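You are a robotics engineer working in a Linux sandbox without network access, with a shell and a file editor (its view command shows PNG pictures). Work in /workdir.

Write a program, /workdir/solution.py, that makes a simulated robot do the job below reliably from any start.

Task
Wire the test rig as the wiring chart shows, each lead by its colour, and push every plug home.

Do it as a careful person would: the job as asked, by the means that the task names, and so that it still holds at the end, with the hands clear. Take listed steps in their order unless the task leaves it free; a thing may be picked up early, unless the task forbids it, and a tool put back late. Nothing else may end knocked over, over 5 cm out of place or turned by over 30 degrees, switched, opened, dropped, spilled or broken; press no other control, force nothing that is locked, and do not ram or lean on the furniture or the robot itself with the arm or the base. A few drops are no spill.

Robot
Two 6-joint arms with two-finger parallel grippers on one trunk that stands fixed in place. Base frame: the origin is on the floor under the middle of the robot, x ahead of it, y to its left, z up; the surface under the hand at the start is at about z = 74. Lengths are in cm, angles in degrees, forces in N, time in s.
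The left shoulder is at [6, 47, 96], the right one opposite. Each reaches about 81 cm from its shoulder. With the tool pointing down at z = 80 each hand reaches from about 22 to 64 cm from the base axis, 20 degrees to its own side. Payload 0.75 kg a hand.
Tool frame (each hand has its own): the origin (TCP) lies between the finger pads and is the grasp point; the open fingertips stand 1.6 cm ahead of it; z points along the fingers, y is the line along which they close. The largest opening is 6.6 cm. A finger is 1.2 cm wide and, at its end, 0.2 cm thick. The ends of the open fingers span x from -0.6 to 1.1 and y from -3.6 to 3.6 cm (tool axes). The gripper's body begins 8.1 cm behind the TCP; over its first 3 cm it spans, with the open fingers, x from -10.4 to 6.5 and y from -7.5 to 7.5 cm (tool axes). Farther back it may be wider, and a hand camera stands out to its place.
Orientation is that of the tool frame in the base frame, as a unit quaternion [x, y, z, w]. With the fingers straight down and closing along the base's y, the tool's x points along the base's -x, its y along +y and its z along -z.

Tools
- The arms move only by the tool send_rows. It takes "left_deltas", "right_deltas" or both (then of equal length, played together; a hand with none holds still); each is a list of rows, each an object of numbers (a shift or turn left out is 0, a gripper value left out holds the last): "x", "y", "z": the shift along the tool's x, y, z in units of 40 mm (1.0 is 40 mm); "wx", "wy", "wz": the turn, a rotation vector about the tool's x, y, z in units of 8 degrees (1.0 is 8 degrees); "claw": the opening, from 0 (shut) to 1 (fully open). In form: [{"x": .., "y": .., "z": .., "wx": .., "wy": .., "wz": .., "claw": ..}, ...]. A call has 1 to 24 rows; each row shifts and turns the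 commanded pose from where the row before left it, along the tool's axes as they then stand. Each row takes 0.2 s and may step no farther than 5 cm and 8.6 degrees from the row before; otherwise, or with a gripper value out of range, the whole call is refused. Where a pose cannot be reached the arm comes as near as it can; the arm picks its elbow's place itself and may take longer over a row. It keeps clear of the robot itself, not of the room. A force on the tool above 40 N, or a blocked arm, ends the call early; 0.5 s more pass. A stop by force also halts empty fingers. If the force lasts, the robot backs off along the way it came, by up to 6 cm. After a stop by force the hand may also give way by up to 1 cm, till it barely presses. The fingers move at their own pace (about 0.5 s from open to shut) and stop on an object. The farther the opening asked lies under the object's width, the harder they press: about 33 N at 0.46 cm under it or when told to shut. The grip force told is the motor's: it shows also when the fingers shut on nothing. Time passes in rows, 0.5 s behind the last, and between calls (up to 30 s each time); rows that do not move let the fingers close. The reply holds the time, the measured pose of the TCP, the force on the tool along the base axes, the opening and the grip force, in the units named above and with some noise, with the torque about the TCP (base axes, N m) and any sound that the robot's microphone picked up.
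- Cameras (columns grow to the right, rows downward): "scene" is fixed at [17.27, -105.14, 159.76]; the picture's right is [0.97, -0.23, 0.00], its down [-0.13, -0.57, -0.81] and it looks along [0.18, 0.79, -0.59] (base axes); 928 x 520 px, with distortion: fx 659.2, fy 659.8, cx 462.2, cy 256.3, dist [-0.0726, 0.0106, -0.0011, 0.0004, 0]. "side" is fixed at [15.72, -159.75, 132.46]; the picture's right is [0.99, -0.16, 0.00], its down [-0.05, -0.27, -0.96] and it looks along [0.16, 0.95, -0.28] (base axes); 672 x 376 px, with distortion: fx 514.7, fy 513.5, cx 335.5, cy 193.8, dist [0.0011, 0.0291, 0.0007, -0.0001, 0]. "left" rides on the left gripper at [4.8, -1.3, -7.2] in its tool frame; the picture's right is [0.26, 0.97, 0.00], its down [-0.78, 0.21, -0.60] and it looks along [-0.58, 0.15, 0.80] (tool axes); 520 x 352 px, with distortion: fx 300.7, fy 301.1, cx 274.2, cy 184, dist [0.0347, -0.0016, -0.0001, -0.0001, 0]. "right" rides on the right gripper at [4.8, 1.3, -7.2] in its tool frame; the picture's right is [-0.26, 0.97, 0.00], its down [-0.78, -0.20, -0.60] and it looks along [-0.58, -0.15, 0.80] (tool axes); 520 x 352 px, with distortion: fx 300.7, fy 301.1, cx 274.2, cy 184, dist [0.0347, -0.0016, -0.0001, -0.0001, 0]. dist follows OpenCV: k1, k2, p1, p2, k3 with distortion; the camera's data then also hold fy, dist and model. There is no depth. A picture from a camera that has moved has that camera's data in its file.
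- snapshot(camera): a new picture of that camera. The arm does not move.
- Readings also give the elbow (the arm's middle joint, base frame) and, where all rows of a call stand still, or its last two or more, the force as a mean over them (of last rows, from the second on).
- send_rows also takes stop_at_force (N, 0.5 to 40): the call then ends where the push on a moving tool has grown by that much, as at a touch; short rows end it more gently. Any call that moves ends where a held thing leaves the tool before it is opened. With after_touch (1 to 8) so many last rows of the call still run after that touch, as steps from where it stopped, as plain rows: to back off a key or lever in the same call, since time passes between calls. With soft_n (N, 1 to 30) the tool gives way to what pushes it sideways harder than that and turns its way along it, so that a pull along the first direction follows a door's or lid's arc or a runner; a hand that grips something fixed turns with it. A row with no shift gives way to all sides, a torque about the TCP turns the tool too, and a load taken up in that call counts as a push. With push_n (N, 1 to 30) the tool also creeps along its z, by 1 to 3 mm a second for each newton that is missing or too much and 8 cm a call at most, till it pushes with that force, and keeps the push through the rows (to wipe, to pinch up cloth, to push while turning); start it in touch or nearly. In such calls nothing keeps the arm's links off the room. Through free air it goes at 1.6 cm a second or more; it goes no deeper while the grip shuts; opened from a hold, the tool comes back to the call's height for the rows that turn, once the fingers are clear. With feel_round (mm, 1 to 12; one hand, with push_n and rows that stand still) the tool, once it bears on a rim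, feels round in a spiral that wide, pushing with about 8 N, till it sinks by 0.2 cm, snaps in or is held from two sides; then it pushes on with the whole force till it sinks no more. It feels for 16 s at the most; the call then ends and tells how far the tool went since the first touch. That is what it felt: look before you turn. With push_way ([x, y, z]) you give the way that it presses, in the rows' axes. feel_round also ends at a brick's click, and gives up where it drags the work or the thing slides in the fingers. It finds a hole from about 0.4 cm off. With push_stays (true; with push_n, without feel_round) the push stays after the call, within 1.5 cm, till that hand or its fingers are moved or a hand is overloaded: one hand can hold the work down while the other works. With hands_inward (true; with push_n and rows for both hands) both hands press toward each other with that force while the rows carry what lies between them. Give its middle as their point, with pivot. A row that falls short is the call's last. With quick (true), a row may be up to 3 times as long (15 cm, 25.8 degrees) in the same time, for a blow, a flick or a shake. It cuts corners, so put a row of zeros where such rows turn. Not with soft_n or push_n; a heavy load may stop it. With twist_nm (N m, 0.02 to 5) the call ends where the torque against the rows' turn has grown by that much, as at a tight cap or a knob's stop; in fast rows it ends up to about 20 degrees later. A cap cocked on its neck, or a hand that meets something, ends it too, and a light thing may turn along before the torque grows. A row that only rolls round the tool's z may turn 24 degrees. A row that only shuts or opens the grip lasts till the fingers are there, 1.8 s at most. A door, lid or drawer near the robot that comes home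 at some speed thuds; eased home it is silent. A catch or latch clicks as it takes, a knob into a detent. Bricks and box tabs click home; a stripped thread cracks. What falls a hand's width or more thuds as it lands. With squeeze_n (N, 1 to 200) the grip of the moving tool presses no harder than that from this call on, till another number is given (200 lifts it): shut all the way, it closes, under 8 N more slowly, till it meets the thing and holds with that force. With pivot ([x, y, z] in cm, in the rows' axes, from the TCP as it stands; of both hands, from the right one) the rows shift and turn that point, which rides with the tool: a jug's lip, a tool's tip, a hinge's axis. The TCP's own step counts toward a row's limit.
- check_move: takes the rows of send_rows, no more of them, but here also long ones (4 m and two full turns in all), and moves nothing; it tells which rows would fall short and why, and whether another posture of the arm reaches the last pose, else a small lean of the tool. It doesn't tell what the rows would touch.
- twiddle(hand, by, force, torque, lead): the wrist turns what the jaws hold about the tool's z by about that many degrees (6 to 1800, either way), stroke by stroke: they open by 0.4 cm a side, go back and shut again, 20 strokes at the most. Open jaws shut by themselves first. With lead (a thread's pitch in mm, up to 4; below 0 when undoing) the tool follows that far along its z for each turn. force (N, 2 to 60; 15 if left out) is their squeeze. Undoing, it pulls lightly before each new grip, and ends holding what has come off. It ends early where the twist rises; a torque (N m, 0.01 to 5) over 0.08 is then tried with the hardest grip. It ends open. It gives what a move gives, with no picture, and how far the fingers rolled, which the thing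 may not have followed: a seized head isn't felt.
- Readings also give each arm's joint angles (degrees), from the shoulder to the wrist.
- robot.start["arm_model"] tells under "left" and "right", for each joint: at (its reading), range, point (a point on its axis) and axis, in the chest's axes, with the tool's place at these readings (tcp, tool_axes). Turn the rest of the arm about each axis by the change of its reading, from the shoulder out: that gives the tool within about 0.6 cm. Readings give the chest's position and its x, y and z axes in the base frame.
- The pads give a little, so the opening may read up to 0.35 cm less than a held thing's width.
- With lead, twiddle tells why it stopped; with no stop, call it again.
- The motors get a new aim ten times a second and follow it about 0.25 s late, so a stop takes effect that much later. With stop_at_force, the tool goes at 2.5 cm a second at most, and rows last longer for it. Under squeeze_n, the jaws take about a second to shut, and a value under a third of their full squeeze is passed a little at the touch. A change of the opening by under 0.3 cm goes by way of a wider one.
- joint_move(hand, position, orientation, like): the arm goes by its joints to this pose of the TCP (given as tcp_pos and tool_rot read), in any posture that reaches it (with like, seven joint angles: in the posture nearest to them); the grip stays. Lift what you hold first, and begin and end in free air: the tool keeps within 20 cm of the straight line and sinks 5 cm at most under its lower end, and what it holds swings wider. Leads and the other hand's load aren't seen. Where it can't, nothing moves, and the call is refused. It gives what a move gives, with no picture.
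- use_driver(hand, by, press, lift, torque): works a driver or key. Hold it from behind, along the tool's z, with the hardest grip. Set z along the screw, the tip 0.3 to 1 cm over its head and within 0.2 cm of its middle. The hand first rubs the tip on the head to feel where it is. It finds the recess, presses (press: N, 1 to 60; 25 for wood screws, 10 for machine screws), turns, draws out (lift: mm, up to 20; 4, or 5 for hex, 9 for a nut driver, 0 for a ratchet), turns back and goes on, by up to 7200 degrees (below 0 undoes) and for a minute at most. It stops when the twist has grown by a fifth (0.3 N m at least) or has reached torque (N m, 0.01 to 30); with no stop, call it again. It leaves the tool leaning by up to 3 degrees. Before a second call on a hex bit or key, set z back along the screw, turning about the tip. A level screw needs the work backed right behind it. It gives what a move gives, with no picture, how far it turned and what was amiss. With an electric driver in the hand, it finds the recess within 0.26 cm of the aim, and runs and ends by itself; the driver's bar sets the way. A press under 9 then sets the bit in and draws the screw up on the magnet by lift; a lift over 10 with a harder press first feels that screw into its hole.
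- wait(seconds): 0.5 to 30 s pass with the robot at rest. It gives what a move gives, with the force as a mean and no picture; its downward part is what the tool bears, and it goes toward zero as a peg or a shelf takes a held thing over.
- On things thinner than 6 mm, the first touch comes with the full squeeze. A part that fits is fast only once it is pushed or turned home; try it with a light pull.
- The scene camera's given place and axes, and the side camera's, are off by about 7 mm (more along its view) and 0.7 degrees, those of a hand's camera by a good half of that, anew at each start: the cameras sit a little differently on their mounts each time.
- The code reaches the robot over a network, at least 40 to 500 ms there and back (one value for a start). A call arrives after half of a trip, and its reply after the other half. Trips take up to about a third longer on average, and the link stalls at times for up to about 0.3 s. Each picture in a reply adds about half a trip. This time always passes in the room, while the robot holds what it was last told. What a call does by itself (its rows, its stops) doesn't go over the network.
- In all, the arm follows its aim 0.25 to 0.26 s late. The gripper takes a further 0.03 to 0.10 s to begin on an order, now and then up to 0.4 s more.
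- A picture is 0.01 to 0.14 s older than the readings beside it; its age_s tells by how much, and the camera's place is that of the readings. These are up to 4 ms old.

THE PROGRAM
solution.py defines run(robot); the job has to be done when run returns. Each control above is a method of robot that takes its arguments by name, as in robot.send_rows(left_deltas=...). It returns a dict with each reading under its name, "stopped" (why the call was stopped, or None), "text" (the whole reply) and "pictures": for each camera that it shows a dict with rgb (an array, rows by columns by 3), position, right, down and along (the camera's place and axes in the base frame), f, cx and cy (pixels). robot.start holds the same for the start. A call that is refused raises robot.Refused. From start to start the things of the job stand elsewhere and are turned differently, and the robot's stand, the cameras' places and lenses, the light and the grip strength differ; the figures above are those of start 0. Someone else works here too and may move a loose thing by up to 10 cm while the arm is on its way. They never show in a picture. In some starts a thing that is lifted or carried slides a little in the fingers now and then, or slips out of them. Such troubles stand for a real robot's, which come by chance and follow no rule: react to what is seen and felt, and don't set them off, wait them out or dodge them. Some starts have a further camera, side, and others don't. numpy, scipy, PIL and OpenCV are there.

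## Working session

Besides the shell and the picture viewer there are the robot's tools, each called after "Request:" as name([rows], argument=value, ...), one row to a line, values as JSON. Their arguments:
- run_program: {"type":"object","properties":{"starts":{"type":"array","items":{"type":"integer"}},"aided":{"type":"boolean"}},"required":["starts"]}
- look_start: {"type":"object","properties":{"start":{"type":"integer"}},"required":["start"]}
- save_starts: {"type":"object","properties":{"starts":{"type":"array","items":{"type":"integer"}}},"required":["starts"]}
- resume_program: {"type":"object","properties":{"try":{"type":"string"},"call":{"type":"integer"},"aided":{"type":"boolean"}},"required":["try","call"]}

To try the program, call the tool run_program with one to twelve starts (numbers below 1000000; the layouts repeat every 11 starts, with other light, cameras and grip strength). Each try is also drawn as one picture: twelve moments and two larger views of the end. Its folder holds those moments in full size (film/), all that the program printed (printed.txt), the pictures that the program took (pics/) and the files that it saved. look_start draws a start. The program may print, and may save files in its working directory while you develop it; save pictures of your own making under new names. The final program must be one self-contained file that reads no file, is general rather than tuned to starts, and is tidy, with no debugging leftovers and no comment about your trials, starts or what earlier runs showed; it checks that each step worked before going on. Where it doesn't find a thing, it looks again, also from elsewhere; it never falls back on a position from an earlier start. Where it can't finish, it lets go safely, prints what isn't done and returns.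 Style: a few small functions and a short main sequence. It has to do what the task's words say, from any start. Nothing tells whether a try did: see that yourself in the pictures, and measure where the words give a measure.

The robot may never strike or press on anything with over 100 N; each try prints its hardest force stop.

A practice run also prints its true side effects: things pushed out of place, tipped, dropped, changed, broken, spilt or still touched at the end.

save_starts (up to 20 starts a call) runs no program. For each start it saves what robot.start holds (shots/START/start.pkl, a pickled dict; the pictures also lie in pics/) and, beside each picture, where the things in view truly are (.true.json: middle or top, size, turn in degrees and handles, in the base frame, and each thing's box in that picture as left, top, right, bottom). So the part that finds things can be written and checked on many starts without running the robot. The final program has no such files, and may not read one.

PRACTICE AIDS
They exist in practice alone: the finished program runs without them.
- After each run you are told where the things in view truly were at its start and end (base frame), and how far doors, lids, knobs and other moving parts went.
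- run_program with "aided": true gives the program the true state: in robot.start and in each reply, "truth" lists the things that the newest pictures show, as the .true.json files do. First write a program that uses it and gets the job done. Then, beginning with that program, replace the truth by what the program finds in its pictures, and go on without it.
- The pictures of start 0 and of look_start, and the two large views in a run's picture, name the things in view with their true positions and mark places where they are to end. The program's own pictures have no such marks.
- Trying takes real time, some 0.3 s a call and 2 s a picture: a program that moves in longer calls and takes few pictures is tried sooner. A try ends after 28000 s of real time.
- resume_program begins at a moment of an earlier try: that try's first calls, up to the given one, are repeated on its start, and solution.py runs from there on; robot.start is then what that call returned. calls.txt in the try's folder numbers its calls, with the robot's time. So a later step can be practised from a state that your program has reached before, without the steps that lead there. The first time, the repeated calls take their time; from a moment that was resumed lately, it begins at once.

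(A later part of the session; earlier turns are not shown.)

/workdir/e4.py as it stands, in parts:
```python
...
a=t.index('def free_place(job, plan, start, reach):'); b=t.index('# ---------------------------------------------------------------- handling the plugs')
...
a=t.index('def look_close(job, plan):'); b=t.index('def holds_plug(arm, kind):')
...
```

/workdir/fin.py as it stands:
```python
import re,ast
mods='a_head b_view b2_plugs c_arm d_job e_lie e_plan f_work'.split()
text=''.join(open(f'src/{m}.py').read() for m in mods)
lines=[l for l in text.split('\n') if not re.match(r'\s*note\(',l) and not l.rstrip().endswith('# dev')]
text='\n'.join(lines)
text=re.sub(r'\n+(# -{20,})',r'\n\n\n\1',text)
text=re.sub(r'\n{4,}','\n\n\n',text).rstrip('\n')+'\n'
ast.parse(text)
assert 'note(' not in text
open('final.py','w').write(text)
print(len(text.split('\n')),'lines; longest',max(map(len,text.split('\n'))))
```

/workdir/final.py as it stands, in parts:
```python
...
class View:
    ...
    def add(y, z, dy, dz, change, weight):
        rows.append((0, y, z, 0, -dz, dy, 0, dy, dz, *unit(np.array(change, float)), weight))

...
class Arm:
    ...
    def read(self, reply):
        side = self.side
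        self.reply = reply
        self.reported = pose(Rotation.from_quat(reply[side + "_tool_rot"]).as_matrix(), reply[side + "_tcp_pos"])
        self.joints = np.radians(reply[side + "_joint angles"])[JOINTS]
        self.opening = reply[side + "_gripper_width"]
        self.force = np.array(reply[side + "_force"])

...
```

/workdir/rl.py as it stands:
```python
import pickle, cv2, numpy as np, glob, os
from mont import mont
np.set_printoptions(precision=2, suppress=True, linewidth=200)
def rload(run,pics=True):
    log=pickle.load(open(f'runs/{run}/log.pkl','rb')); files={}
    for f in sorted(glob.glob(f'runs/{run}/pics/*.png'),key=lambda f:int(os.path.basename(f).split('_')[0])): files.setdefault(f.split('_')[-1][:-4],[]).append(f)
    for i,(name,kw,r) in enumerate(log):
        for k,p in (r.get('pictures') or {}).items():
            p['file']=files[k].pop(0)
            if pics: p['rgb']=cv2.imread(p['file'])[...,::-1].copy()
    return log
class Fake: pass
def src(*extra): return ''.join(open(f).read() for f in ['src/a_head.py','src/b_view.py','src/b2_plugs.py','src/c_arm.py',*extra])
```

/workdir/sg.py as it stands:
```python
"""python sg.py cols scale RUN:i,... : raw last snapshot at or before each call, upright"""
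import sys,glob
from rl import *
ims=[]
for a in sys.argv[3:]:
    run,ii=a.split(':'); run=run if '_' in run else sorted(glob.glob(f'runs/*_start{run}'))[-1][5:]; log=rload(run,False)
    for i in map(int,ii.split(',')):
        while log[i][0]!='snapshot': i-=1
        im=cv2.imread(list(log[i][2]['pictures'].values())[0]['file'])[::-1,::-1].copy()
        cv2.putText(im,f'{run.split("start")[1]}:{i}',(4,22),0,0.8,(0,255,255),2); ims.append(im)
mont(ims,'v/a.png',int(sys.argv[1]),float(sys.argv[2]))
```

```bash
cd /workdir && for d in runs/029_start*; do echo "$d: $(cat $d/printed.txt | sort | uniq -c | tr '\n' ';' | cut -c1-300)"; done; W=700 python od.py 029
```

```text
runs/029_start121: 
runs/029_start122: 
runs/029_start123: 
runs/029_start124: 
runs/029_start125: 
runs/029_start126: 
runs/029_start127: 
runs/029_start128: 
runs/029_start129: 
runs/029_start130: 
runs/029_start131: 
runs/029_start132: 
121 [940s]  54:gr(-7,-43)CL 70:gr(-7,-37)CL 93:re(-7,41)CL 109:re(-8,36)CL 133:or(-8,16)+ 158:or(-9,11)+ 197:ye(-5,-21)+ 223:ye(-5,-18)+ 261:pu(-6,-1)CL 276:pu(-10,-1)CL 295:pu(-7,1)CL 326:bl(-19,24)+ 350:bl(-14,15)+ 383:wh(-9,-7)+ 413:wh(-10,-11)+ 444:re(-6,46)+ 468:re(-7,51)+ 494:pu(-7,-18)+ 519:pu(-8,-22)+ 544:gr(-7,-42)+ 568:gr(-8,-46)+
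122 [1120s]  54:wh(-8,-9)FL 85:ye(-10,-27)CL 102:ye(-13,-25)CL 129:pu(-9,-1)CL 146:pu(-13,2)CL 178:wh(-8,2)CL 196:wh(-11,-14)CL 226:re(-10,41)CL 240:re(-10,35)CL 262:or(-5,18)+ 287:or(-8,11)+ 324:bl(-14,19)c3L 350:bl(-18,24)+ 374:bl(-11,16)+ 407:wh(-10,-1)+ 437:wh(-7,-6)m+ 474:re(-7,46)+ 499:re(-8,51)+ 525:pu(-7,-20)+ 549:pu(-8,-24)+ 575:gr(-8,-37)+ 600:gr(-8,-43)+ 630:ye(-7,-49)+ 654:ye(-8,-52)+
123 [1297s]  53:re(-7,38)FL 78:gr(-15,-41)CL 92:gr(-13,-33)CL 116:ye(-7,-25)+ 143:ye(-10,-20)m+ 184:wh(-5,-13)CL 211:pu(-3,-1)c3CL 227:pu(-6,-3)CL 246:pu(-6,2)CL 278:bl(-3,26)CL 295:bl(-4,33)CL 330:re(-5,44)CL 346:re(-8,29)CL 368:or(-12,18)+ 392:or(-11,13)+ 427:bl(-7,6)+ 451:bl(-9,2)+ 482:wh(-7,-7)L 510:wh(-9,-2)mmm+ 575:wh(-8,-9)+ 604:re(-7,46)+ 628:re(-8,51)+ 656:pu(-7,-17)+ 681:pu(-8,-22)+ 706:gr(-7,-42)+ 731:gr(-8,-47)+
124 [945s]  54:ye(-10,-24)CL 71:ye(-12,-20)CL 98:pu(-12,-4)CL 116:pu(-10,-1)CL 147:or(-4,5)CL 163:or(-6,11)CL 191:bl(-10,20)+ 216:bl(-9,25)+ 252:re(-5,33)+ 276:re(-9,37)+ 308:or(-7,3)+ 334:or(-11,-0)+ 368:wh(-3,-8)+ 396:wh(-5,-10)+ 427:pu(-7,-20)+ 452:pu(-8,-24)+ 479:gr(-4,-32)+ 504:gr(-8,-35)+ 535:ye(-7,-43)m+ 567:ye(-8,-47)+
125 [1079s]  53:or(-11,14)FL 80:gr(-3,-38)CL 95:gr(-4,-43)CL 119:ye(-7,-22)CL 136:ye(-14,-26)CL 164:pu(-5,-9)CL 182:pu(-7,-8)CL 214:bl(-7,21)CL 231:bl(-11,26)CL 263:re(-10,38)CL 277:re(-13,33)CL 301:or(-11,22)m+ 333:or(-16,10)+ 365:bl(-7,3)+ 390:bl(-8,0)+ 422:wh(-13,-10)+ 451:wh(-11,-13)+ 482:re(-7,46)+ 506:re(-8,51)+ 533:pu(-7,-23)+ 559:pu(-8,-26)+ 587:gr(-7,-34)+ 614:gr(-7,-37)+ 643:ye(-7,-45)+ 670:ye(-9,-49)m+
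126 [834s]  53:re(-11,44)CL 67:re(-10,38)CL 88:gr(-9,-43)CL 104:gr(-8,-38)CL 126:ye(-12,-24)+ 152:ye(-9,-19)+ 188:or(-11,9)+ 214:or(-14,7)+ 254:pu(-4,-2)CL 273:pu(-6,0)CL 305:bl(-3,11)+ 330:bl(-4,17)+ 359:wh(-8,-7)+ 387:wh(-10,-11)+ 418:re(-7,46)+ 443:re(-8,51)+ 470:pu(-7,-18)+ 496:pu(-8,-22)m+ 530:gr(-7,-42)+ 555:gr(-8,-46)+ PRESS
127 [1056s]  53:re(-8,44)CL 69:re(-11,38)CL 91:or(-13,16)CL 108:or(-11,11)CL 140:wh(-8,-10)CL 159:wh(-12,-13)CL 192:bl(-8,26)CL 206:bl(-7,20)CL 229:gr(-4,-25)CL 245:gr(-4,-29)CL 271:ye(-14,-27)+ 297:ye(-14,-20)+ 325:gr(-7,-10)+ 349:gr(-7,-15)+ 379:pu(-5,-3)L 404:pu(-8,-1)+ 429:pu(-5,1)+ 461:wh(-8,14)+ 487:wh(-7,8)+ 516:bl(-7,22)+ 541:bl(-7,27)+ 570:or(-8,39)+ 593:or(-7,34)+ 620:re(-7,46)+ 644:re(-8,51)+
128 [1379s]  54:wh(-11,-14)FL 83:or(-10,11)FL 112:gr(-2,-43)CL 126:gr(-4,-38)CL 149:re(-2,41)CL 165:re(-5,36)CL 190:ye(-9,-25)+ 217:ye(-6,-20)+ 250:wh(-12,-8)CL 266:wh(-11,-20)CL 293:pu(-3,-2)CL 308:pu(-7,-3)CL 326:pu(-9,4)CL 360:or(-9,1)CL 390:or(-12,17)CL 406:or(-8,12)CL 436:wh(-8,-7)+ 464:wh(-8,-11)+ 499:bl(-3,23)+ 525:bl(-5,28)+ 552:or(-8,40)+ 575:or(-6,35)+ 602:re(-7,46)+ 626:re(-8,51)+ 653:pu(-7,-17)m+ 686:pu(-8,-22)+ 712:gr(-7,-42)+ 737:gr(-8,-47)+
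129 [1215s]  55:wh(-6,-8)FL 84:re(-10,43)CL 98:re(-13,37)CL 114:re(-14,42)CL 137:ye(-4,-29)CL 153:ye(-9,-27)CL 179:pu(-4,-1)CL 198:pu(-7,4)CL 235:wh(-5,0)CL 264:bl(-4,28)CL 280:bl(-4,32)c3CL 295:bl(-8,24)CL 327:or(-4,18)+ 352:or(-6,14)+ 385:bl(-7,6)+ 409:bl(-9,2)+ 441:wh(-7,-7)+ 470:wh(-10,-12)+ 501:pu(-7,-22)+ 526:pu(-8,-26)+ 554:gr(-11,-36)+ 580:gr(-10,-40)+ 609:re(-7,46)+ 634:re(-8,51)+ 662:ye(-7,-49)m+ 695:ye(-8,-52)+
130 [1075s]  53:bl(-8,20)CL 69:bl(-9,26)CL 93:bl(-7,17)CL 117:re(-11,39)CL 133:re(-9,34)CL 157:or(-10,8)+ 182:or(-11,4)+ 226:ye(-6,-28)CL 243:ye(-5,-28)CL 271:pu(-4,-3)CL 286:pu(-9,-5)CL 304:pu(-5,1)CL 336:bl(-7,22)+ 359:bl(-7,14)+ 388:wh(-13,-6)L 415:wh(-13,-0)+ 444:wh(-11,-10)L 460:wh(-7,-6)+ 488:re(-7,46)+ 512:re(-8,51)+ 538:pu(-7,-20)+ 563:pu(-8,-25)+ 590:gr(-15,-31)+ 614:gr(-12,-36)+ 642:ye(-7,-50)+ 666:ye(-9,-52)+
131 [1630s]  61:pu(-7,5)FL 91:bl(-4,16)FL 115:bl(-10,29)FL 137:bl(-6,29)FL 159:bl(-6,30)CL 182:re(-5,41)CL 198:re(-6,35)CL 223:ye(-15,-25)CL 240:ye(-15,-20)CL 267:wh(-5,-14)CL 281:wh(-9,-10)CL 310:or(-10,16)CL 324:or(-9,18)CL 341:or(-7,12)CL 371:bl(-7,27)FL 403:pu(-9,0)L 436:pu(-12,-6)CL 453:pu(-9,12)CL 486:bl(-7,23)+ 509:bl(-5,-0)+ 544:wh(-7,-22)L 575:wh(-8,-1)+ 600:wh(-8,-26)L 616:wh(-15,-14)+ 659:or(-8,39)+ 682:or(-7,33)+ 708:re(-7,46)+ 732:re(-8,52)+ 763:pu(-10,-5)+ 786:pu(-9,-10)+ 811:gr(-6,-33)+ 837:gr(-7,-37)+ 866:ye(-7,-44)+ 890:ye(-8,-48)+
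132 [1076s]  54:gr(-7,-43)CL 70:gr(-7,-37)CL 94:re(-7,41)CL 110:re(-8,36)CL 134:or(-7,16)+ 159:or(-10,11)+ 198:ye(-5,-21)m+ 234:ye(-6,-18)m+ 278:pu(-6,-1)CL 293:pu(-11,0)CL 312:pu(-8,1)CL 343:bl(-16,19)+ 368:bl(-17,24)+ 397:wh(-9,-7)+ 427:wh(-10,-11)+ 459:re(-7,46)+ 484:re(-8,52)+ 510:pu(-6,-18)+ 536:pu(-7,-22)+ 561:gr(-7,-42)+ 585:gr(-8,-46)+
```

```bash
cd /workdir && ls runs/029_start121/film | head -30; cat mont.py | head -20; cat hh.py | head -30
```

```text
00_0s.png
01_37s.png
02_73s.png
03_117s.png
04_174s.png
05_245s.png
06_307s.png
07_440s.png
08_615s.png
09_761s.png
10_891s.png
11_1004s.png
import sys, cv2, numpy as np
def mont(files, out, cols, scale=1.0, crop=None):
    ims=[]
    for f in files:
        im=cv2.imread(f) if isinstance(f,str) else f
        if crop: im=im[crop[1]:crop[3],crop[0]:crop[2]]
        im=cv2.resize(im,None,fx=scale,fy=scale,interpolation=cv2.INTER_CUBIC if scale>1 else cv2.INTER_AREA)
        ims.append(im)
    h=max(i.shape[0] for i in ims); w=max(i.shape[1] for i in ims)
    rows=(len(ims)+cols-1)//cols
    o=np.zeros((rows*h,cols*w,3),np.uint8)
    for k,i in enumerate(ims):
        o[k//cols*h:k//cols*h+i.shape[0],k%cols*w:k%cols*w+i.shape[1]]=i
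    cv2.imwrite(out,o)
import glob,sys,re
for f in sorted(glob.glob('runs/02[3-7]_start*/notes.txt')):
    L=open(f).read().split('\n'); col=None
    for k,l in enumerate(L):
        t=l.split()
        if len(t)<2: continue
        if t[1]=='DO':
            col=next((c for c in 'red orange yellow green blue purple white'.split() if c in t),None)
        if t[1]=='held' and float(t[2])<0.5:
            nxt=next((m.split()[1] for m in L[k+1:] if len(m.split())>1 and m.split()[1] in('IN','MISS','lay','MISHAP')),None)
            print(f.split('/')[1],t[0],col,t[2],L[k+1][:70],nxt)
```

View /workdir/runs/029_start131/film.png

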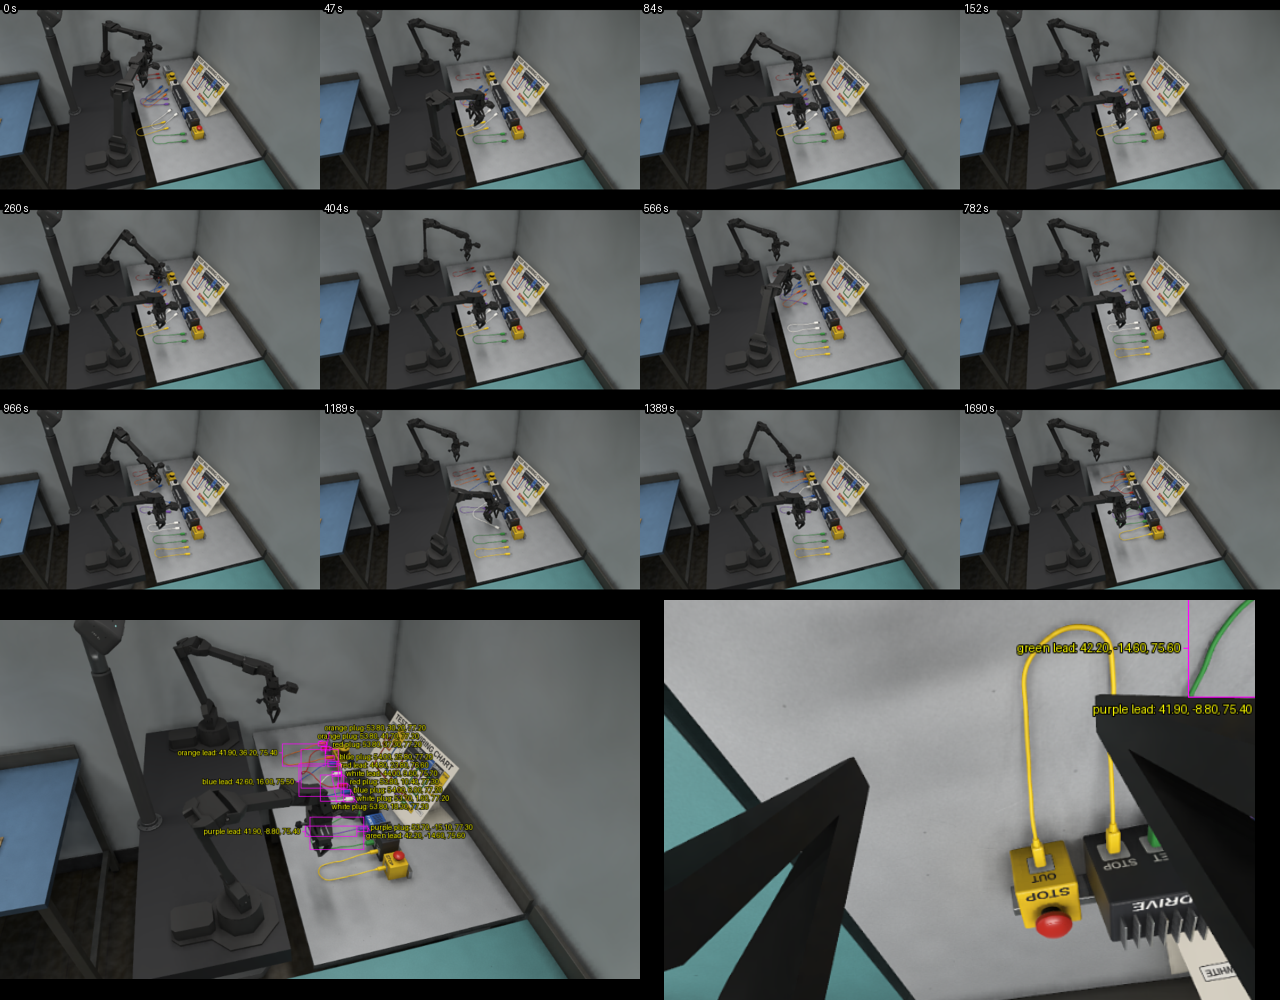

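```bash
cd /workdir && for d in runs/029_start*; do echo "$d $(grep ' gaps ' $d/notes.txt | tail -1 | cut -c1-140)"; done; python -c "
import cv2
print(cv2.imread('runs/029_start121/film/11_1004s.png').shape, cv2.imread('runs/029_start121/film.png').shape)"; ls runs/029_start121/pics | tail -4; grep -n "PRESS\|gaps" runs/029_start126/notes.txt
```

```text
runs/029_start121 608 gaps [ 0.03  0.    0.09  0.04  0.12  0.03 -0.06 -0.08 -0.03 -0.04 -0.02  0.01 -0.06 -0.01]
runs/029_start122 693 gaps [-0.04 -0.04 -0.03 -0.02  0.03  0.03 -0.01 -0.12 -0.03  0.   -0.   -0.02 -0.05  0.  ]
runs/029_start123 770 gaps [-0.01  0.05 -0.05  0.07  0.16  0.04  0.04  0.06  0.11 -0.03  0.07  0.05 -0.06  0.07]
runs/029_start124 605 gaps [-0.12 -0.04 -0.04  0.02  0.02 -0.02 -0.02  0.05  0.02 -0.    0.04 -0.03 -0.06  0.15]
runs/029_start125 716 gaps [-0.06 -0.03 -0.1   0.06 -0.05  0.01  0.02 -0.01  0.01  0.02 -0.01 -0.02 -0.04  0.  ]
runs/029_start126 625 gaps [-0.11 -0.11 -0.02  0.1  -0.    0.02 -0.01  0.06  0.01 -0.04  0.05  0.01 -0.04  0.01]
runs/029_start127 680 gaps [ 0.06 -0.04 -0.04 -0.02 -0.01  0.02 -0.03 -0.02  0.03  0.01  0.06  0.04 -0.08  0.06]
runs/029_start128 777 gaps [-0.01 -0.01  0.02 -0.03 -0.02 -0.02 -0.02 -0.02  0.01 -0.02 -0.01  0.01  0.04  0.08]
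runs/029_start129 733 gaps [ 0.04 -0.03  0.07  0.01 -0.07 -0.02 -0.01  0.13 -0.01  0.05  0.04  0.04 -0.03  0.06]
runs/029_start130 707 gaps [-0.07 -0.    0.12  0.01 -0.01  0.04  0.04  0.03  0.02  0.08  0.05  0.02 -0.   -0.05]
runs/029_start131 929 gaps [-0.05 -0.04 -0.04 -0.03 -0.01 -0.02  0.04  0.03  0.11 -0.04  0.04  0.   -0.02  0.02]
runs/029_start132 623 gaps [-0.02 -0.02  0.06  0.06 -0.03  0.05  0.03  0.    0.04  0.01  0.05  0.06 -0.05 -0.04]
(400, 640, 3) (1000, 1280, 3)
661_right.json
661_right.png
663_right.json
663_right.png
276:593 gaps [-0.01 -0.04  0.01  0.08  0.02  0.01 -0.02  0.07  0.03 -0.    0.02  0.01  0.63  0.02]
277:597 PRESS DRIVE socket 2 0.63 1.13
295:625 gaps [-0.11 -0.11 -0.02  0.1  -0.    0.02 -0.01  0.06  0.01 -0.04  0.05  0.01 -0.04  0.01]
```

```bash
cd /workdir && grep -n "seat DRIVE socket 2" runs/029_start126/notes.txt | cut -c1-150; grep -n "seat STOP" runs/029_start126/notes.txt | cut -c1-150; grep -n " IN " runs/029_start126/notes.txt | sed -n 1,2p | cut -c1-400
```

```text
66:173 seat DRIVE socket 2 25 0.61 0.99 [0.02 0.03 0.03] 1.36 15.35
249:551 seat DRIVE socket 2 30 0.73 0.99 [-0.03 -0.    0.06] 0.31 15.93
275:593 seat DRIVE socket 2 21 0.53 0.99 [-0.63 -0.15 -0.  ] -1.89 18.91
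278:605 seat DRIVE socket 2 25 0.61 0.99 [0.04 0.03 0.03] 2.35 15.45
291:621 seat DRIVE socket 2 27 0.68 0.99 [ 0.04 -0.02  0.04] 1.44 19.57
52:148 seat STOP socket 1 21 0.51 0.99 [-0.02  0.02  0.03] 2.05 15.45
274:593 seat STOP socket 1 22 0.55 0.99 [-0.02 -0.05  0.03] -1.36 20.10
293:623 seat STOP socket 1 16 0.39 0.99 [-0.12 -0.08  0.05] -2.77 18.78
294:625 seat STOP socket 1 23 0.57 0.99 [-0.01 -0.    0.04] -1.62 18.98
51:144 IN (0 0) [ 0.05  0.01 -0.01] 6 [ 0.32 -0.04  0.07] 8 [ 0.8  -0.04  0.06]
65:169 IN (0 0) [ 0.   -0.09 -0.01] 6 [0.04 0.04 0.06] 8 [ 0.07  0.04 -0.16] 10 [ 0.63 -0.05 -0.05] 13 [ 1.   -0.06 -0.05]
```

```bash
cd /workdir && python sg.py 2 1.3 126:551,593,605,621
```

```text
(no output)
```

View /workdir/v/a.png

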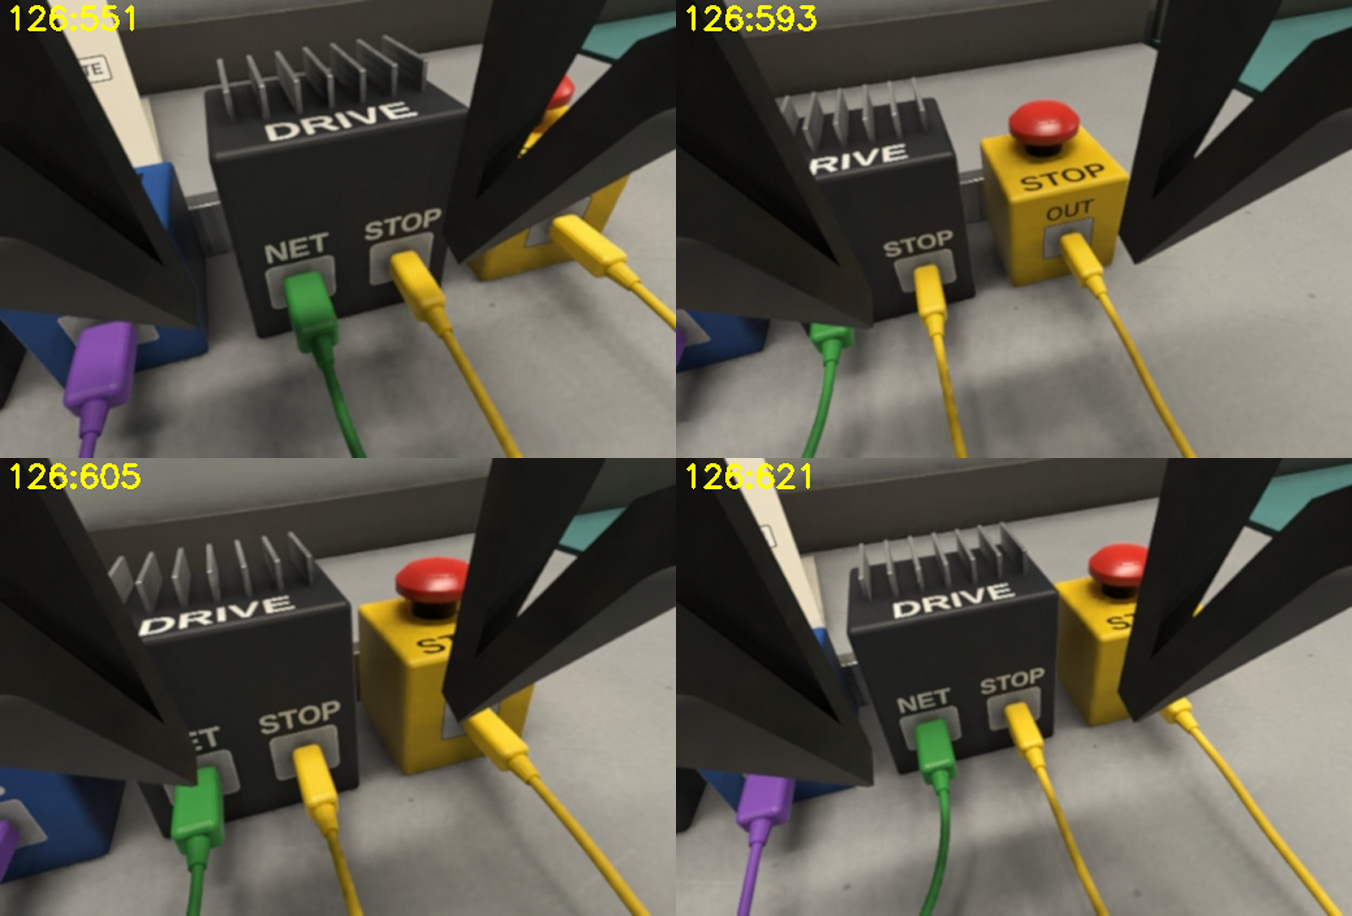

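```bash
cd /workdir && python fin.py && cat > t50.py <<'E'
import ast,re,builtins,collections
text=open('final.py').read(); tree=ast.parse(text)
loads=collections.Counter(n.id for n in ast.walk(tree) if isinstance(n,ast.Name) and isinstance(n.ctx,ast.Load))
attrs=collections.Counter(n.attr for n in ast.walk(tree) if isinstance(n,ast.Attribute) and isinstance(n.ctx,ast.Load))
top=set()
for n in tree.body:
    if isinstance(n,(ast.FunctionDef,ast.ClassDef)): top.add(n.name)
    elif isinstance(n,ast.Assign): top|={m.id for t in n.targets for m in ast.walk(t) if isinstance(m,ast.Name)}
    elif isinstance(n,(ast.Import,ast.ImportFrom)): top|={a.asname or a.name for a in n.names}
print('unused top',[t for t in top if not loads[t]])
for c in [n for n in tree.body if isinstance(n,ast.ClassDef)]:
    print(c.name,'unused methods',[f.name for f in c.body if isinstance(f,ast.FunctionDef) and not attrs[f.name] and f.name!='__init__'])
print('stored never read',{n.attr for n in ast.walk(tree) if isinstance(n,ast.Attribute) and isinstance(n.ctx,ast.Store)}-set(attrs))
funcs=[f for n in tree.body for f in ([n] if isinstance(n,ast.FunctionDef) else [g for g in getattr(n,'body',[]) if isinstance(g,ast.FunctionDef)])]
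for f in funcs:
    st={n.id for n in ast.walk(f) if isinstance(n,ast.Name) and isinstance(n.ctx,ast.Store)}|{a.arg for g in ast.walk(f) if isinstance(g,ast.arguments) for a in g.args+g.kwonlyargs+[x for x in (g.vararg,g.kwarg) if x]}|{g.name for g in ast.walk(f) if isinstance(g,(ast.FunctionDef,ast.ExceptHandler)) and g is not f and g.name}
    ld={n.id for n in ast.walk(f) if isinstance(n,ast.Name) and isinstance(n.ctx,ast.Load)}
    if st-ld-{'_','self'}: print(f.name,'unused',st-ld-{'_','self'})
    if ld-st-top-set(dir(builtins)): print(f.name,'UNDEFINED',ld-st-top-set(dir(builtins)))
    if st&top: print(f.name,'shadows',st&top)
print(len(funcs),'functions; longest',sorted(((f.end_lineno-f.lineno+1,f.name) for f in funcs),reverse=True)[:14])
print('no docstring',[f.name for f in funcs if not ast.get_docstring(f) and f.end_lineno-f.lineno>3 and f.name!='__init__'])
L=text.split('\n'); print('long lines',[(w,sum(len(l)>w for l in L)) for w in (120,125,130,135)])
E
python t50.py; grep -n "#" final.py | grep -v "\-\-\-\-" | cut -c1-170; grep -n "print(" final.py
```

```text
2160 lines; longest 144
unused top ['run']
View unused methods []
Tint unused methods []
Mishap unused methods []
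Arm unused methods []
Job unused methods []
Outlook unused methods []
stored never read set()
find_edges shadows {'pick'}
rig_outline shadows {'middle'}
locate_rig shadows {'middle'}
find_chart shadows {'distance'}
socket_gap shadows {'fits'}
register shadows {'fits'}
footing shadows {'middle'}
fits shadows {'middle'}
crowding shadows {'between'}
fetching shadows {'crossed'}
plan_wiring shadows {'plans'}
reel_in shadows {'plans'}
wire_up unused {'step'}
200 functions; longest [(37, 'register'), (28, 'rig_outline'), (28, 'move'), (27, 'wire_up'), (27, 'lay_down'), (26, 'solve'), (25, 'free_place'), (24, 'pick'), (24, 'insert'), (23, 'look_close'), (22, 'plug_in'), (22, 'fit_outline'), (21, 'plug_outline'), (21, 'follow')]
no docstring ['edge_normals', 'finger_outline', 'rig_outline', 'read', 'send', 'park', 'remember', 'survey', 'plan_errand', 'put_down', 'measure_gap', 'run']
long lines [(120, 63), (125, 33), (130, 14), (135, 8)]
19:# The make of the rig: each device's middle, width, height with its knobs, face colour and kinds of socket.
36:# The make of the plugs: the body's width and height, the nose's length, the hole's width and height.
47:# The middle and half the width of each lead's range of hues.
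131:# Edge points with their tangents, outward directions, expected change of colour and weights.
668:# How far a joint's command leads it when it moves, and how far each N cm of load bends it.
671:# What a hand has to learn: its joints' offsets, its camera's mount and where the rig stands.
713:    # Kinematics
784:    # Motion
846:    # Looking
1164:# A grip's place along the lead, the tool's lean, and whether the hand faces the plug's nose.
1327:# Places on the table for a plug, the best first; the point about which its cable swings, and how far it may get from that.
1329:# Two leads that cross, and how far along the line of each that is.
1463:# Where a lead's left and right plug lie, in y alone.
1586:# A clean grip takes no other cable along; a direct one takes the plug right into its socket.
1587:# A plan with a goal only lays the plug there, out of another lead's way.
1589:# The moves that remain to lay a lead aside, each an end and its y, and how many more tries that is worth.
1020:                print(f"The plug has come out of {socket.name}")
2060:                print(f"Trouble with the {arm.side} hand: {mishap}")
2076:        print("Trouble:", mishap)
2154:        print("Stopped:", mishap)
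2159:            print("Not wired:", socket.name)grep: warning: stray \ before -
grep: warning: stray \ before -
grep: warning: stray \ before -
```

```bash
cd /workdir && for f in src/*.py; do awk -v f=$f 'length($0)>120 && $0 !~ /^ *note\(/ && $0 !~ /# dev$/ {print f":"NR":"$0}' $f; done | sed 's/^src\///'
```

```text
a_head.py:48:HUES = {"red": (0, 13), "orange": (25, 13), "yellow": (58, 20), "green": (130, 26), "blue": (215, 26), "purple": (268, 26)}
a_head.py:123:    first, last = (np.r_[Rotation.from_matrix((each @ down)[:3, :3]).as_euler("ZYX"), each[:3, 3]] for each in (start, end))
b2_plugs.py:97:    symbols = view.project(carry(chart, [[(0, -column, dz - CHART_BLOCK) for dz in (-0.4, 0, 0.4)] for column in columns]))
b2_plugs.py:194:    ends = [(x, y, top) for x in (1.8, 2.3) for y in (-0.4, 0.4)] + [(x, y, 0) for x in (-2.2, -2.7) for y in (-0.7, 0.7)]
b2_plugs.py:205:    pixels = [tint.view.project(probes @ turns.transpose(0, 2, 1) + places[:, None]) for probes in plug_probes(tint.kind)]
b_view.py:132:        solids.append([(x, side * (opening / 2 + y), z) for x, z in ((2.1, -3.8), (2.7, -4.7), (0, -6)) for y in (0.55, 3.1)])
c_arm.py:234:            starts = [guess] if widening * doubt < 3 else rig_guesses(view, guess, allowed, int(min(3 * widening * doubt, 200)))
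d_job.py:27:        return [socket for socket, wanted in self.wiring.items() if socket not in self.done and colour in (None, wanted)]
d_job.py:152:        scores = scores.repeat(len(bends)) + np.maximum(shown[own] * free, 0.25 * shown.max(0)) - 0.28 - (turns / 30) ** 2
d_job.py:191:        for x, y, z, yaw, tilt in ((-16, 15, 12, -10, 20), (-13, 21, 9, -10, 28), (-16, 28, 12, 10, 12), (-13, 34, 9, 10, 16)):
d_job.py:313:    return all(fits(job, arm, grasp_pose(foot, grip, above), thickness(kind, grip.along) + SPARE) for above in (0, HOVER))
d_job.py:317:    return arm.sign * socket.y > -13 and fits(job, arm, seated(socket, -0.2) @ np.linalg.inv(hold), MAKES[socket.kind].width)
d_job.py:347:    shown = np.where(views[0].sees(views[0].project(points)), colours_in(views[0], points), job.colours_at(points)) > least
d_job.py:361:    landing = grid(along + np.linspace(-0.66, 0.66, 5), np.outer((1, -1), side + np.array([0.25, 0.5, 0.8])), (0.2, 1.1, 2.0))
d_job.py:365:        between = grid(along + np.linspace(-0.7, 0.7, 5), side * np.array([-0.7, 0, 0.7]), make.height + np.array([0.2, 1.0]))
d_job.py:371:    hidden = 0 if loose or plug.colour == "white" else (colours_in(views[0], top)[COLOURS.index(plug.colour)] < 0.25).sum()
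d_job.py:387:    return any((abs(carry(np.linalg.inv(other.pose), tips)) < body_corners(other.kind).max(0) + (0.1, 0.1, 1)).all(1).any()
d_job.py:392:    points = carry(plug.pose, grid(np.arange(0.4, BODY / 2 + MAKES[plug.kind].nose, 0.25), (-0.95, -0.3, 0.3, 0.95), (0.6, 1.4)))
e_lie.py:4:# Places on the table for a plug, the best first; the point about which its cable swings, and how far it may get from that.
e_lie.py:35:    patch = line[index] + grid(np.arange(-reach, reach + 0.45, 0.1), np.linspace(-0.7, 0.7, 15)) @ (way, (-way[1], way[0]))
e_lie.py:50:    return next((seen for seen, place in job.layerings[::-1] if {*seen} == {*pair} and np.linalg.norm(place - point) < 1.2), None)
e_lie.py:56:        apart = any(between(each.indices[colour], one.indices[colour], other.indices[colour]) for each in passes for colour in one.indices)
e_lie.py:78:    """How many leads and crossings (pairs of upper and lower lead) remain when top and bottom leads are taken away in turn."""
e_lie.py:89:    around = np.r_[grid(np.arange(-2.5, 3.1, 0.5), np.arange(-2.25, 2.3, 0.5), [0]), grid(np.arange(-6, -2.9, 0.5), (-0.5, 0.5), [0])]
e_lie.py:90:    return on_map(cv2.blur(shown.max(0), (3, 3)), around @ places[:, :3, :3].transpose(0, 2, 1) + places[:, None, :3, 3]).mean(1)
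e_lie.py:100:    """The cost and the goal for undoing a tangle with one end of a lead, which swings about where it first lies under."""
e_lie.py:102:    along = [(len(line) - 2 - each.indices[colour] if end else each.indices[colour]) if colour in each.indices else np.inf for each in passes]
e_lie.py:104:    before, kept = tangle([each[:2] for each in passes]), [each[:2] for index, each in zip(along, passes) if index >= pin]
e_lie.py:115:    places = np.array([shift(*line[pin]) @ turn("z", yaw) @ shift(share * length) for yaw, share in grid(np.arange(-60, 61, 2), (0.9, 1, 1.1))])
e_lie.py:119:    return costs.min() + 0.05 * length + 3 * job.setbacks[colour, "folded"], Goal(best, shift(*line[pin]), 0.85 * length)
e_lie.py:124:    ways = [(*fold(job, plug, end, lines, passes), plug) for colour in lines for end, plug in enumerate(job.loose(colour))]
e_lie.py:177:        self.loops = {colour: Lie(colour, *(socket.y for socket in job.sockets(colour))) for colour in set(job.wiring.values())}
e_lie.py:181:        self.passing, self.conflict, self.fetching, self.promise = map(cache, (self.passing, self.conflict, self.fetching, self.promise))
e_lie.py:203:        straight, crossed = max(lie.left - loop.right, loop.left - lie.right), max(lie.left - loop.left, loop.right - lie.right)
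e_lie.py:214:            if not (left < 52 and right > -56 and 4 < left - right < 9) or max(abs(left - lie.left), abs(right - lie.right)) < 2:
e_lie.py:240:                + sum(min(self.conflict(one, other), self.conflict(other, one), 4) for one, other in combinations(state, 2)))
e_lie.py:252:            reached = [(spent + cost + bias(history, lie.colour), state - {lie} | {new} - {None}, (*history, (lie, new)))
e_lie.py:258:                    unlike.setdefault(frozenset((lie.colour, lie in self.start or middle(lie) // 5) for lie in each[1]), each)
e_plan.py:24:    cage = grid(along + np.array([-1.2, -0.3, 0.6]), np.array([-0.5, 0, 0.5]) * (thickness(plug.kind, along) + SPARE), [0])
e_plan.py:29:    cost += 6 * crowd / (crowd + 5) if along < -BODY / 2 else min(0.3 * crowd, 0.6 + 0.04 * crowd) + np.interp(fixed, (3, 12), (0, 1))
e_plan.py:38:               and all(10 < distance(shift(z=lift_height(-length)) @ frame, anchor) < CABLE_LENGTH - length for anchor in anchors)]
e_plan.py:56:            direct = any_grip(job, foot, plug.kind, along, goal.places) if goal else direct_grip(job, foot, socket, along)
e_plan.py:65:    """The plan for the plug of a lead that should go in first: it neither passes over its twin, nor drags or covers it."""
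e_plan.py:71:        for twin, last in zip((each.pose for each in job.loose(colour) if each is not plug), set(job.sockets(colour)) - {socket}):
e_plan.py:72:            cost += 4 * between(twin[1, 3], y, socket.y) + 2.4 * shadowing(twin[:2, 3], [socket]) + tug(abs(twin[1, 3] - socket.y))
e_plan.py:77:        plans.append(plan_for(job, plug, [plug.view], min(job.open_sockets(colour), key=lambda socket: harm(plug, socket)), None))
e_plan.py:97:    costs = 25 * clutter(job, ends[end], places) - 0.1 * x + 0.03 * abs(yaw) + 2.4 * shadowing(places[:, :2, 3], job.done)
e_plan.py:136:    """A clear place within reach of start to lay a held lead's plug down, if possible one that leads on to its socket."""
e_plan.py:142:    held, tail = (((np.linalg.inv(start) @ places @ shift(along))[:, :2, 3] - (along, 0)) for along in (grip.along, grip.along - 10))
e_plan.py:144:    costs = 25 * clutter(job, plug, places) + 0.07 * moved + 0.3 * np.maximum(3 - moved, 0) + 0.025 * abs(y - bound_for(plan.socket, plan.goal))
e_plan.py:154:                and (not roll or tipped_pose(job, plan, place, roll) is not None) and can_grasp(job, plan.arm, place, plug.kind, grip)):
e_plan.py:156:            onward = all(any_grip(job, foot, plug.kind, -0.4, plan.goal.places) if plan.goal else direct_grip(job, foot, plan.socket, -0.4)
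f_work.py:25:        look_down(job, nearer_first(job, plug.pose[1, 3] + 5 * plan.arm.sign)[0], plug.pose, 20 * np.sin(7 * job.setbacks[plug.colour]))
f_work.py:26:        if not any(other.view is job.fresh[-1] and distance(other.pose, plug.pose) < 2.2 for other in job.loose(plug.colour)):
f_work.py:40:    shown = colours_in(view, np.array([carry(each, lines) for each in feet]))[COLOURS.index(colour)].reshape(len(feet), 2, -1).mean(2)
f_work.py:121:    """Whether the fingers hold just the plug; a square one that keeps rolling onto an edge may be held by its diagonal."""
f_work.py:159:        return shift(y=arm.skew + aside + out * outward) @ seated(socket, nose - depth, above + up) @ np.linalg.inv(hold)
f_work.py:182:    """Carries a plug as high and as far back as its cable allows, so that this peels off the table and comes down behind it."""
f_work.py:227:    """How far to tip a plug that is held by the wrong faces; a twisted cable allows only one way, so the ways take turns."""
f_work.py:236:    """Lays a held lead's plug at its goal or in a clear place, not far off if another cable may come along; gives that place."""
f_work.py:248:        arm.move(grasp_pose(start, grip, height), grasp_pose(place @ shift(-0.3 * grip.along), grip, height - 1), pace=1.5)
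f_work.py:301:            plans += [Plan(cost + 0.1 * abs(len(plans) - inward), plug, socket, foot, *grip, clean, False, None)] if grip else []
f_work.py:311:    ways = [(arm, usual_hold(socket.kind, Grip(-0.4, tilt, False))) for tilt in TILTS for arm in nearer_first(job, socket.y)]
```

```bash
cd /workdir && cat replay.py rl.py build.py | head -90
```

```text
"""python replay.py RUN... : replays the run's own program on its log; stores every glance and the job's state after it -> runs/RUN/views.pkl"""
import sys,pickle,os,re,io,contextlib
from rl import *
class Refused(Exception): pass
class Replay:
    Refused=Refused
    def __init__(s,log): s.log=log; s.i=0; s.start=log[0][2]
    def __getattr__(s,name):
        def call(**kw):
            s.i+=1
            n,k,r=s.log[s.i]; assert n==name,(s.i,n,name)
            if 'refused' in r: raise Refused(r['refused'])
            if r.get('pictures'):
                r=dict(r,pictures={k:dict(p,rgb=cv2.imread(p['file'])[...,::-1].copy(),index=s.i) for k,p in r['pictures'].items()})
            return r
        return call
for run in sys.argv[1:]:
    run,_,lim=run.partition(':')
    log=rload(run,False)[:int(lim or 900)]; text=open(f'runs/{run}/solution.py').read().split('# ---- dev recorder')[0]
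    for p in log[0][2]['pictures'].values(): p['rgb']=cv2.imread(p['file'])[...,::-1].copy()
    g={'__name__':'m'}; exec(text,g); g['note']=lambda *a,**k:None
    rp=Replay(log); out={}; looks=[]; look=g['Job'].look; glance=g['Job'].glance
    def state(job):
        return dict(done=[s.name for s in job.done],wiring={s.name:c for s,c in job.wiring.items()},setbacks={getattr(k,"name",k):v for k,v in job.setbacks.items()},views=looks[::-1][:30],
            plugs=[(p.colour,p.kind,p.pose,p.quality,p.view.picture['index']) for p in job.plugs],parked=[a.side for a in job.parked],
            arms=[dict(calibration=a.calibration,joints=a.joints,reported=a.reported,covariance=a.covariance,opening=a.opening) for a in job.arms])
    def myglance(job,arm,*a,**k):
        pic,view=glance(job,arm,*a,**k)
        out[rp.i]=dict(pose=pic.pose,joints=pic.joints,opening=pic.opening,side=arm.side,tic=arm.tool_in_camera(),cal=arm.calibration,file=pic.picture['file'],lens={k:v for k,v in pic.picture.items() if k!='rgb'},kind='glance',**state(job))
        return pic,view
    def mylook(job,arm,*a,**k):
        v=look(job,arm,*a,**k); looks.append(rp.i); out[rp.i].update(state(job),kind='look'); return v
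    g['Job'].look=mylook; g['Job'].glance=myglance
    try:
        with contextlib.redirect_stdout(io.StringIO()): g['run'](rp)
    except Exception as e: print('ended',repr(e))
    pickle.dump(out,open(f'runs/{run}/views.pkl','wb')); print(run,rp.i,len(log),len(out))
import pickle, cv2, numpy as np, glob, os
from mont import mont
np.set_printoptions(precision=2, suppress=True, linewidth=200)
def rload(run,pics=True):
    log=pickle.load(open(f'runs/{run}/log.pkl','rb')); files={}
    for f in sorted(glob.glob(f'runs/{run}/pics/*.png'),key=lambda f:int(os.path.basename(f).split('_')[0])): files.setdefault(f.split('_')[-1][:-4],[]).append(f)
    for i,(name,kw,r) in enumerate(log):
        for k,p in (r.get('pictures') or {}).items():
            p['file']=files[k].pop(0)
            if pics: p['rgb']=cv2.imread(p['file'])[...,::-1].copy()
    return log
class Fake: pass
def src(*extra): return ''.join(open(f).read() for f in ['src/a_head.py','src/b_view.py','src/b2_plugs.py','src/c_arm.py',*extra])
import sys
mods=['src/a_head.py','src/b_view.py','src/b2_plugs.py','src/c_arm.py']+sys.argv[1:]
open('solution.py','w').write(''.join(open(m).read() for m in mods))
```

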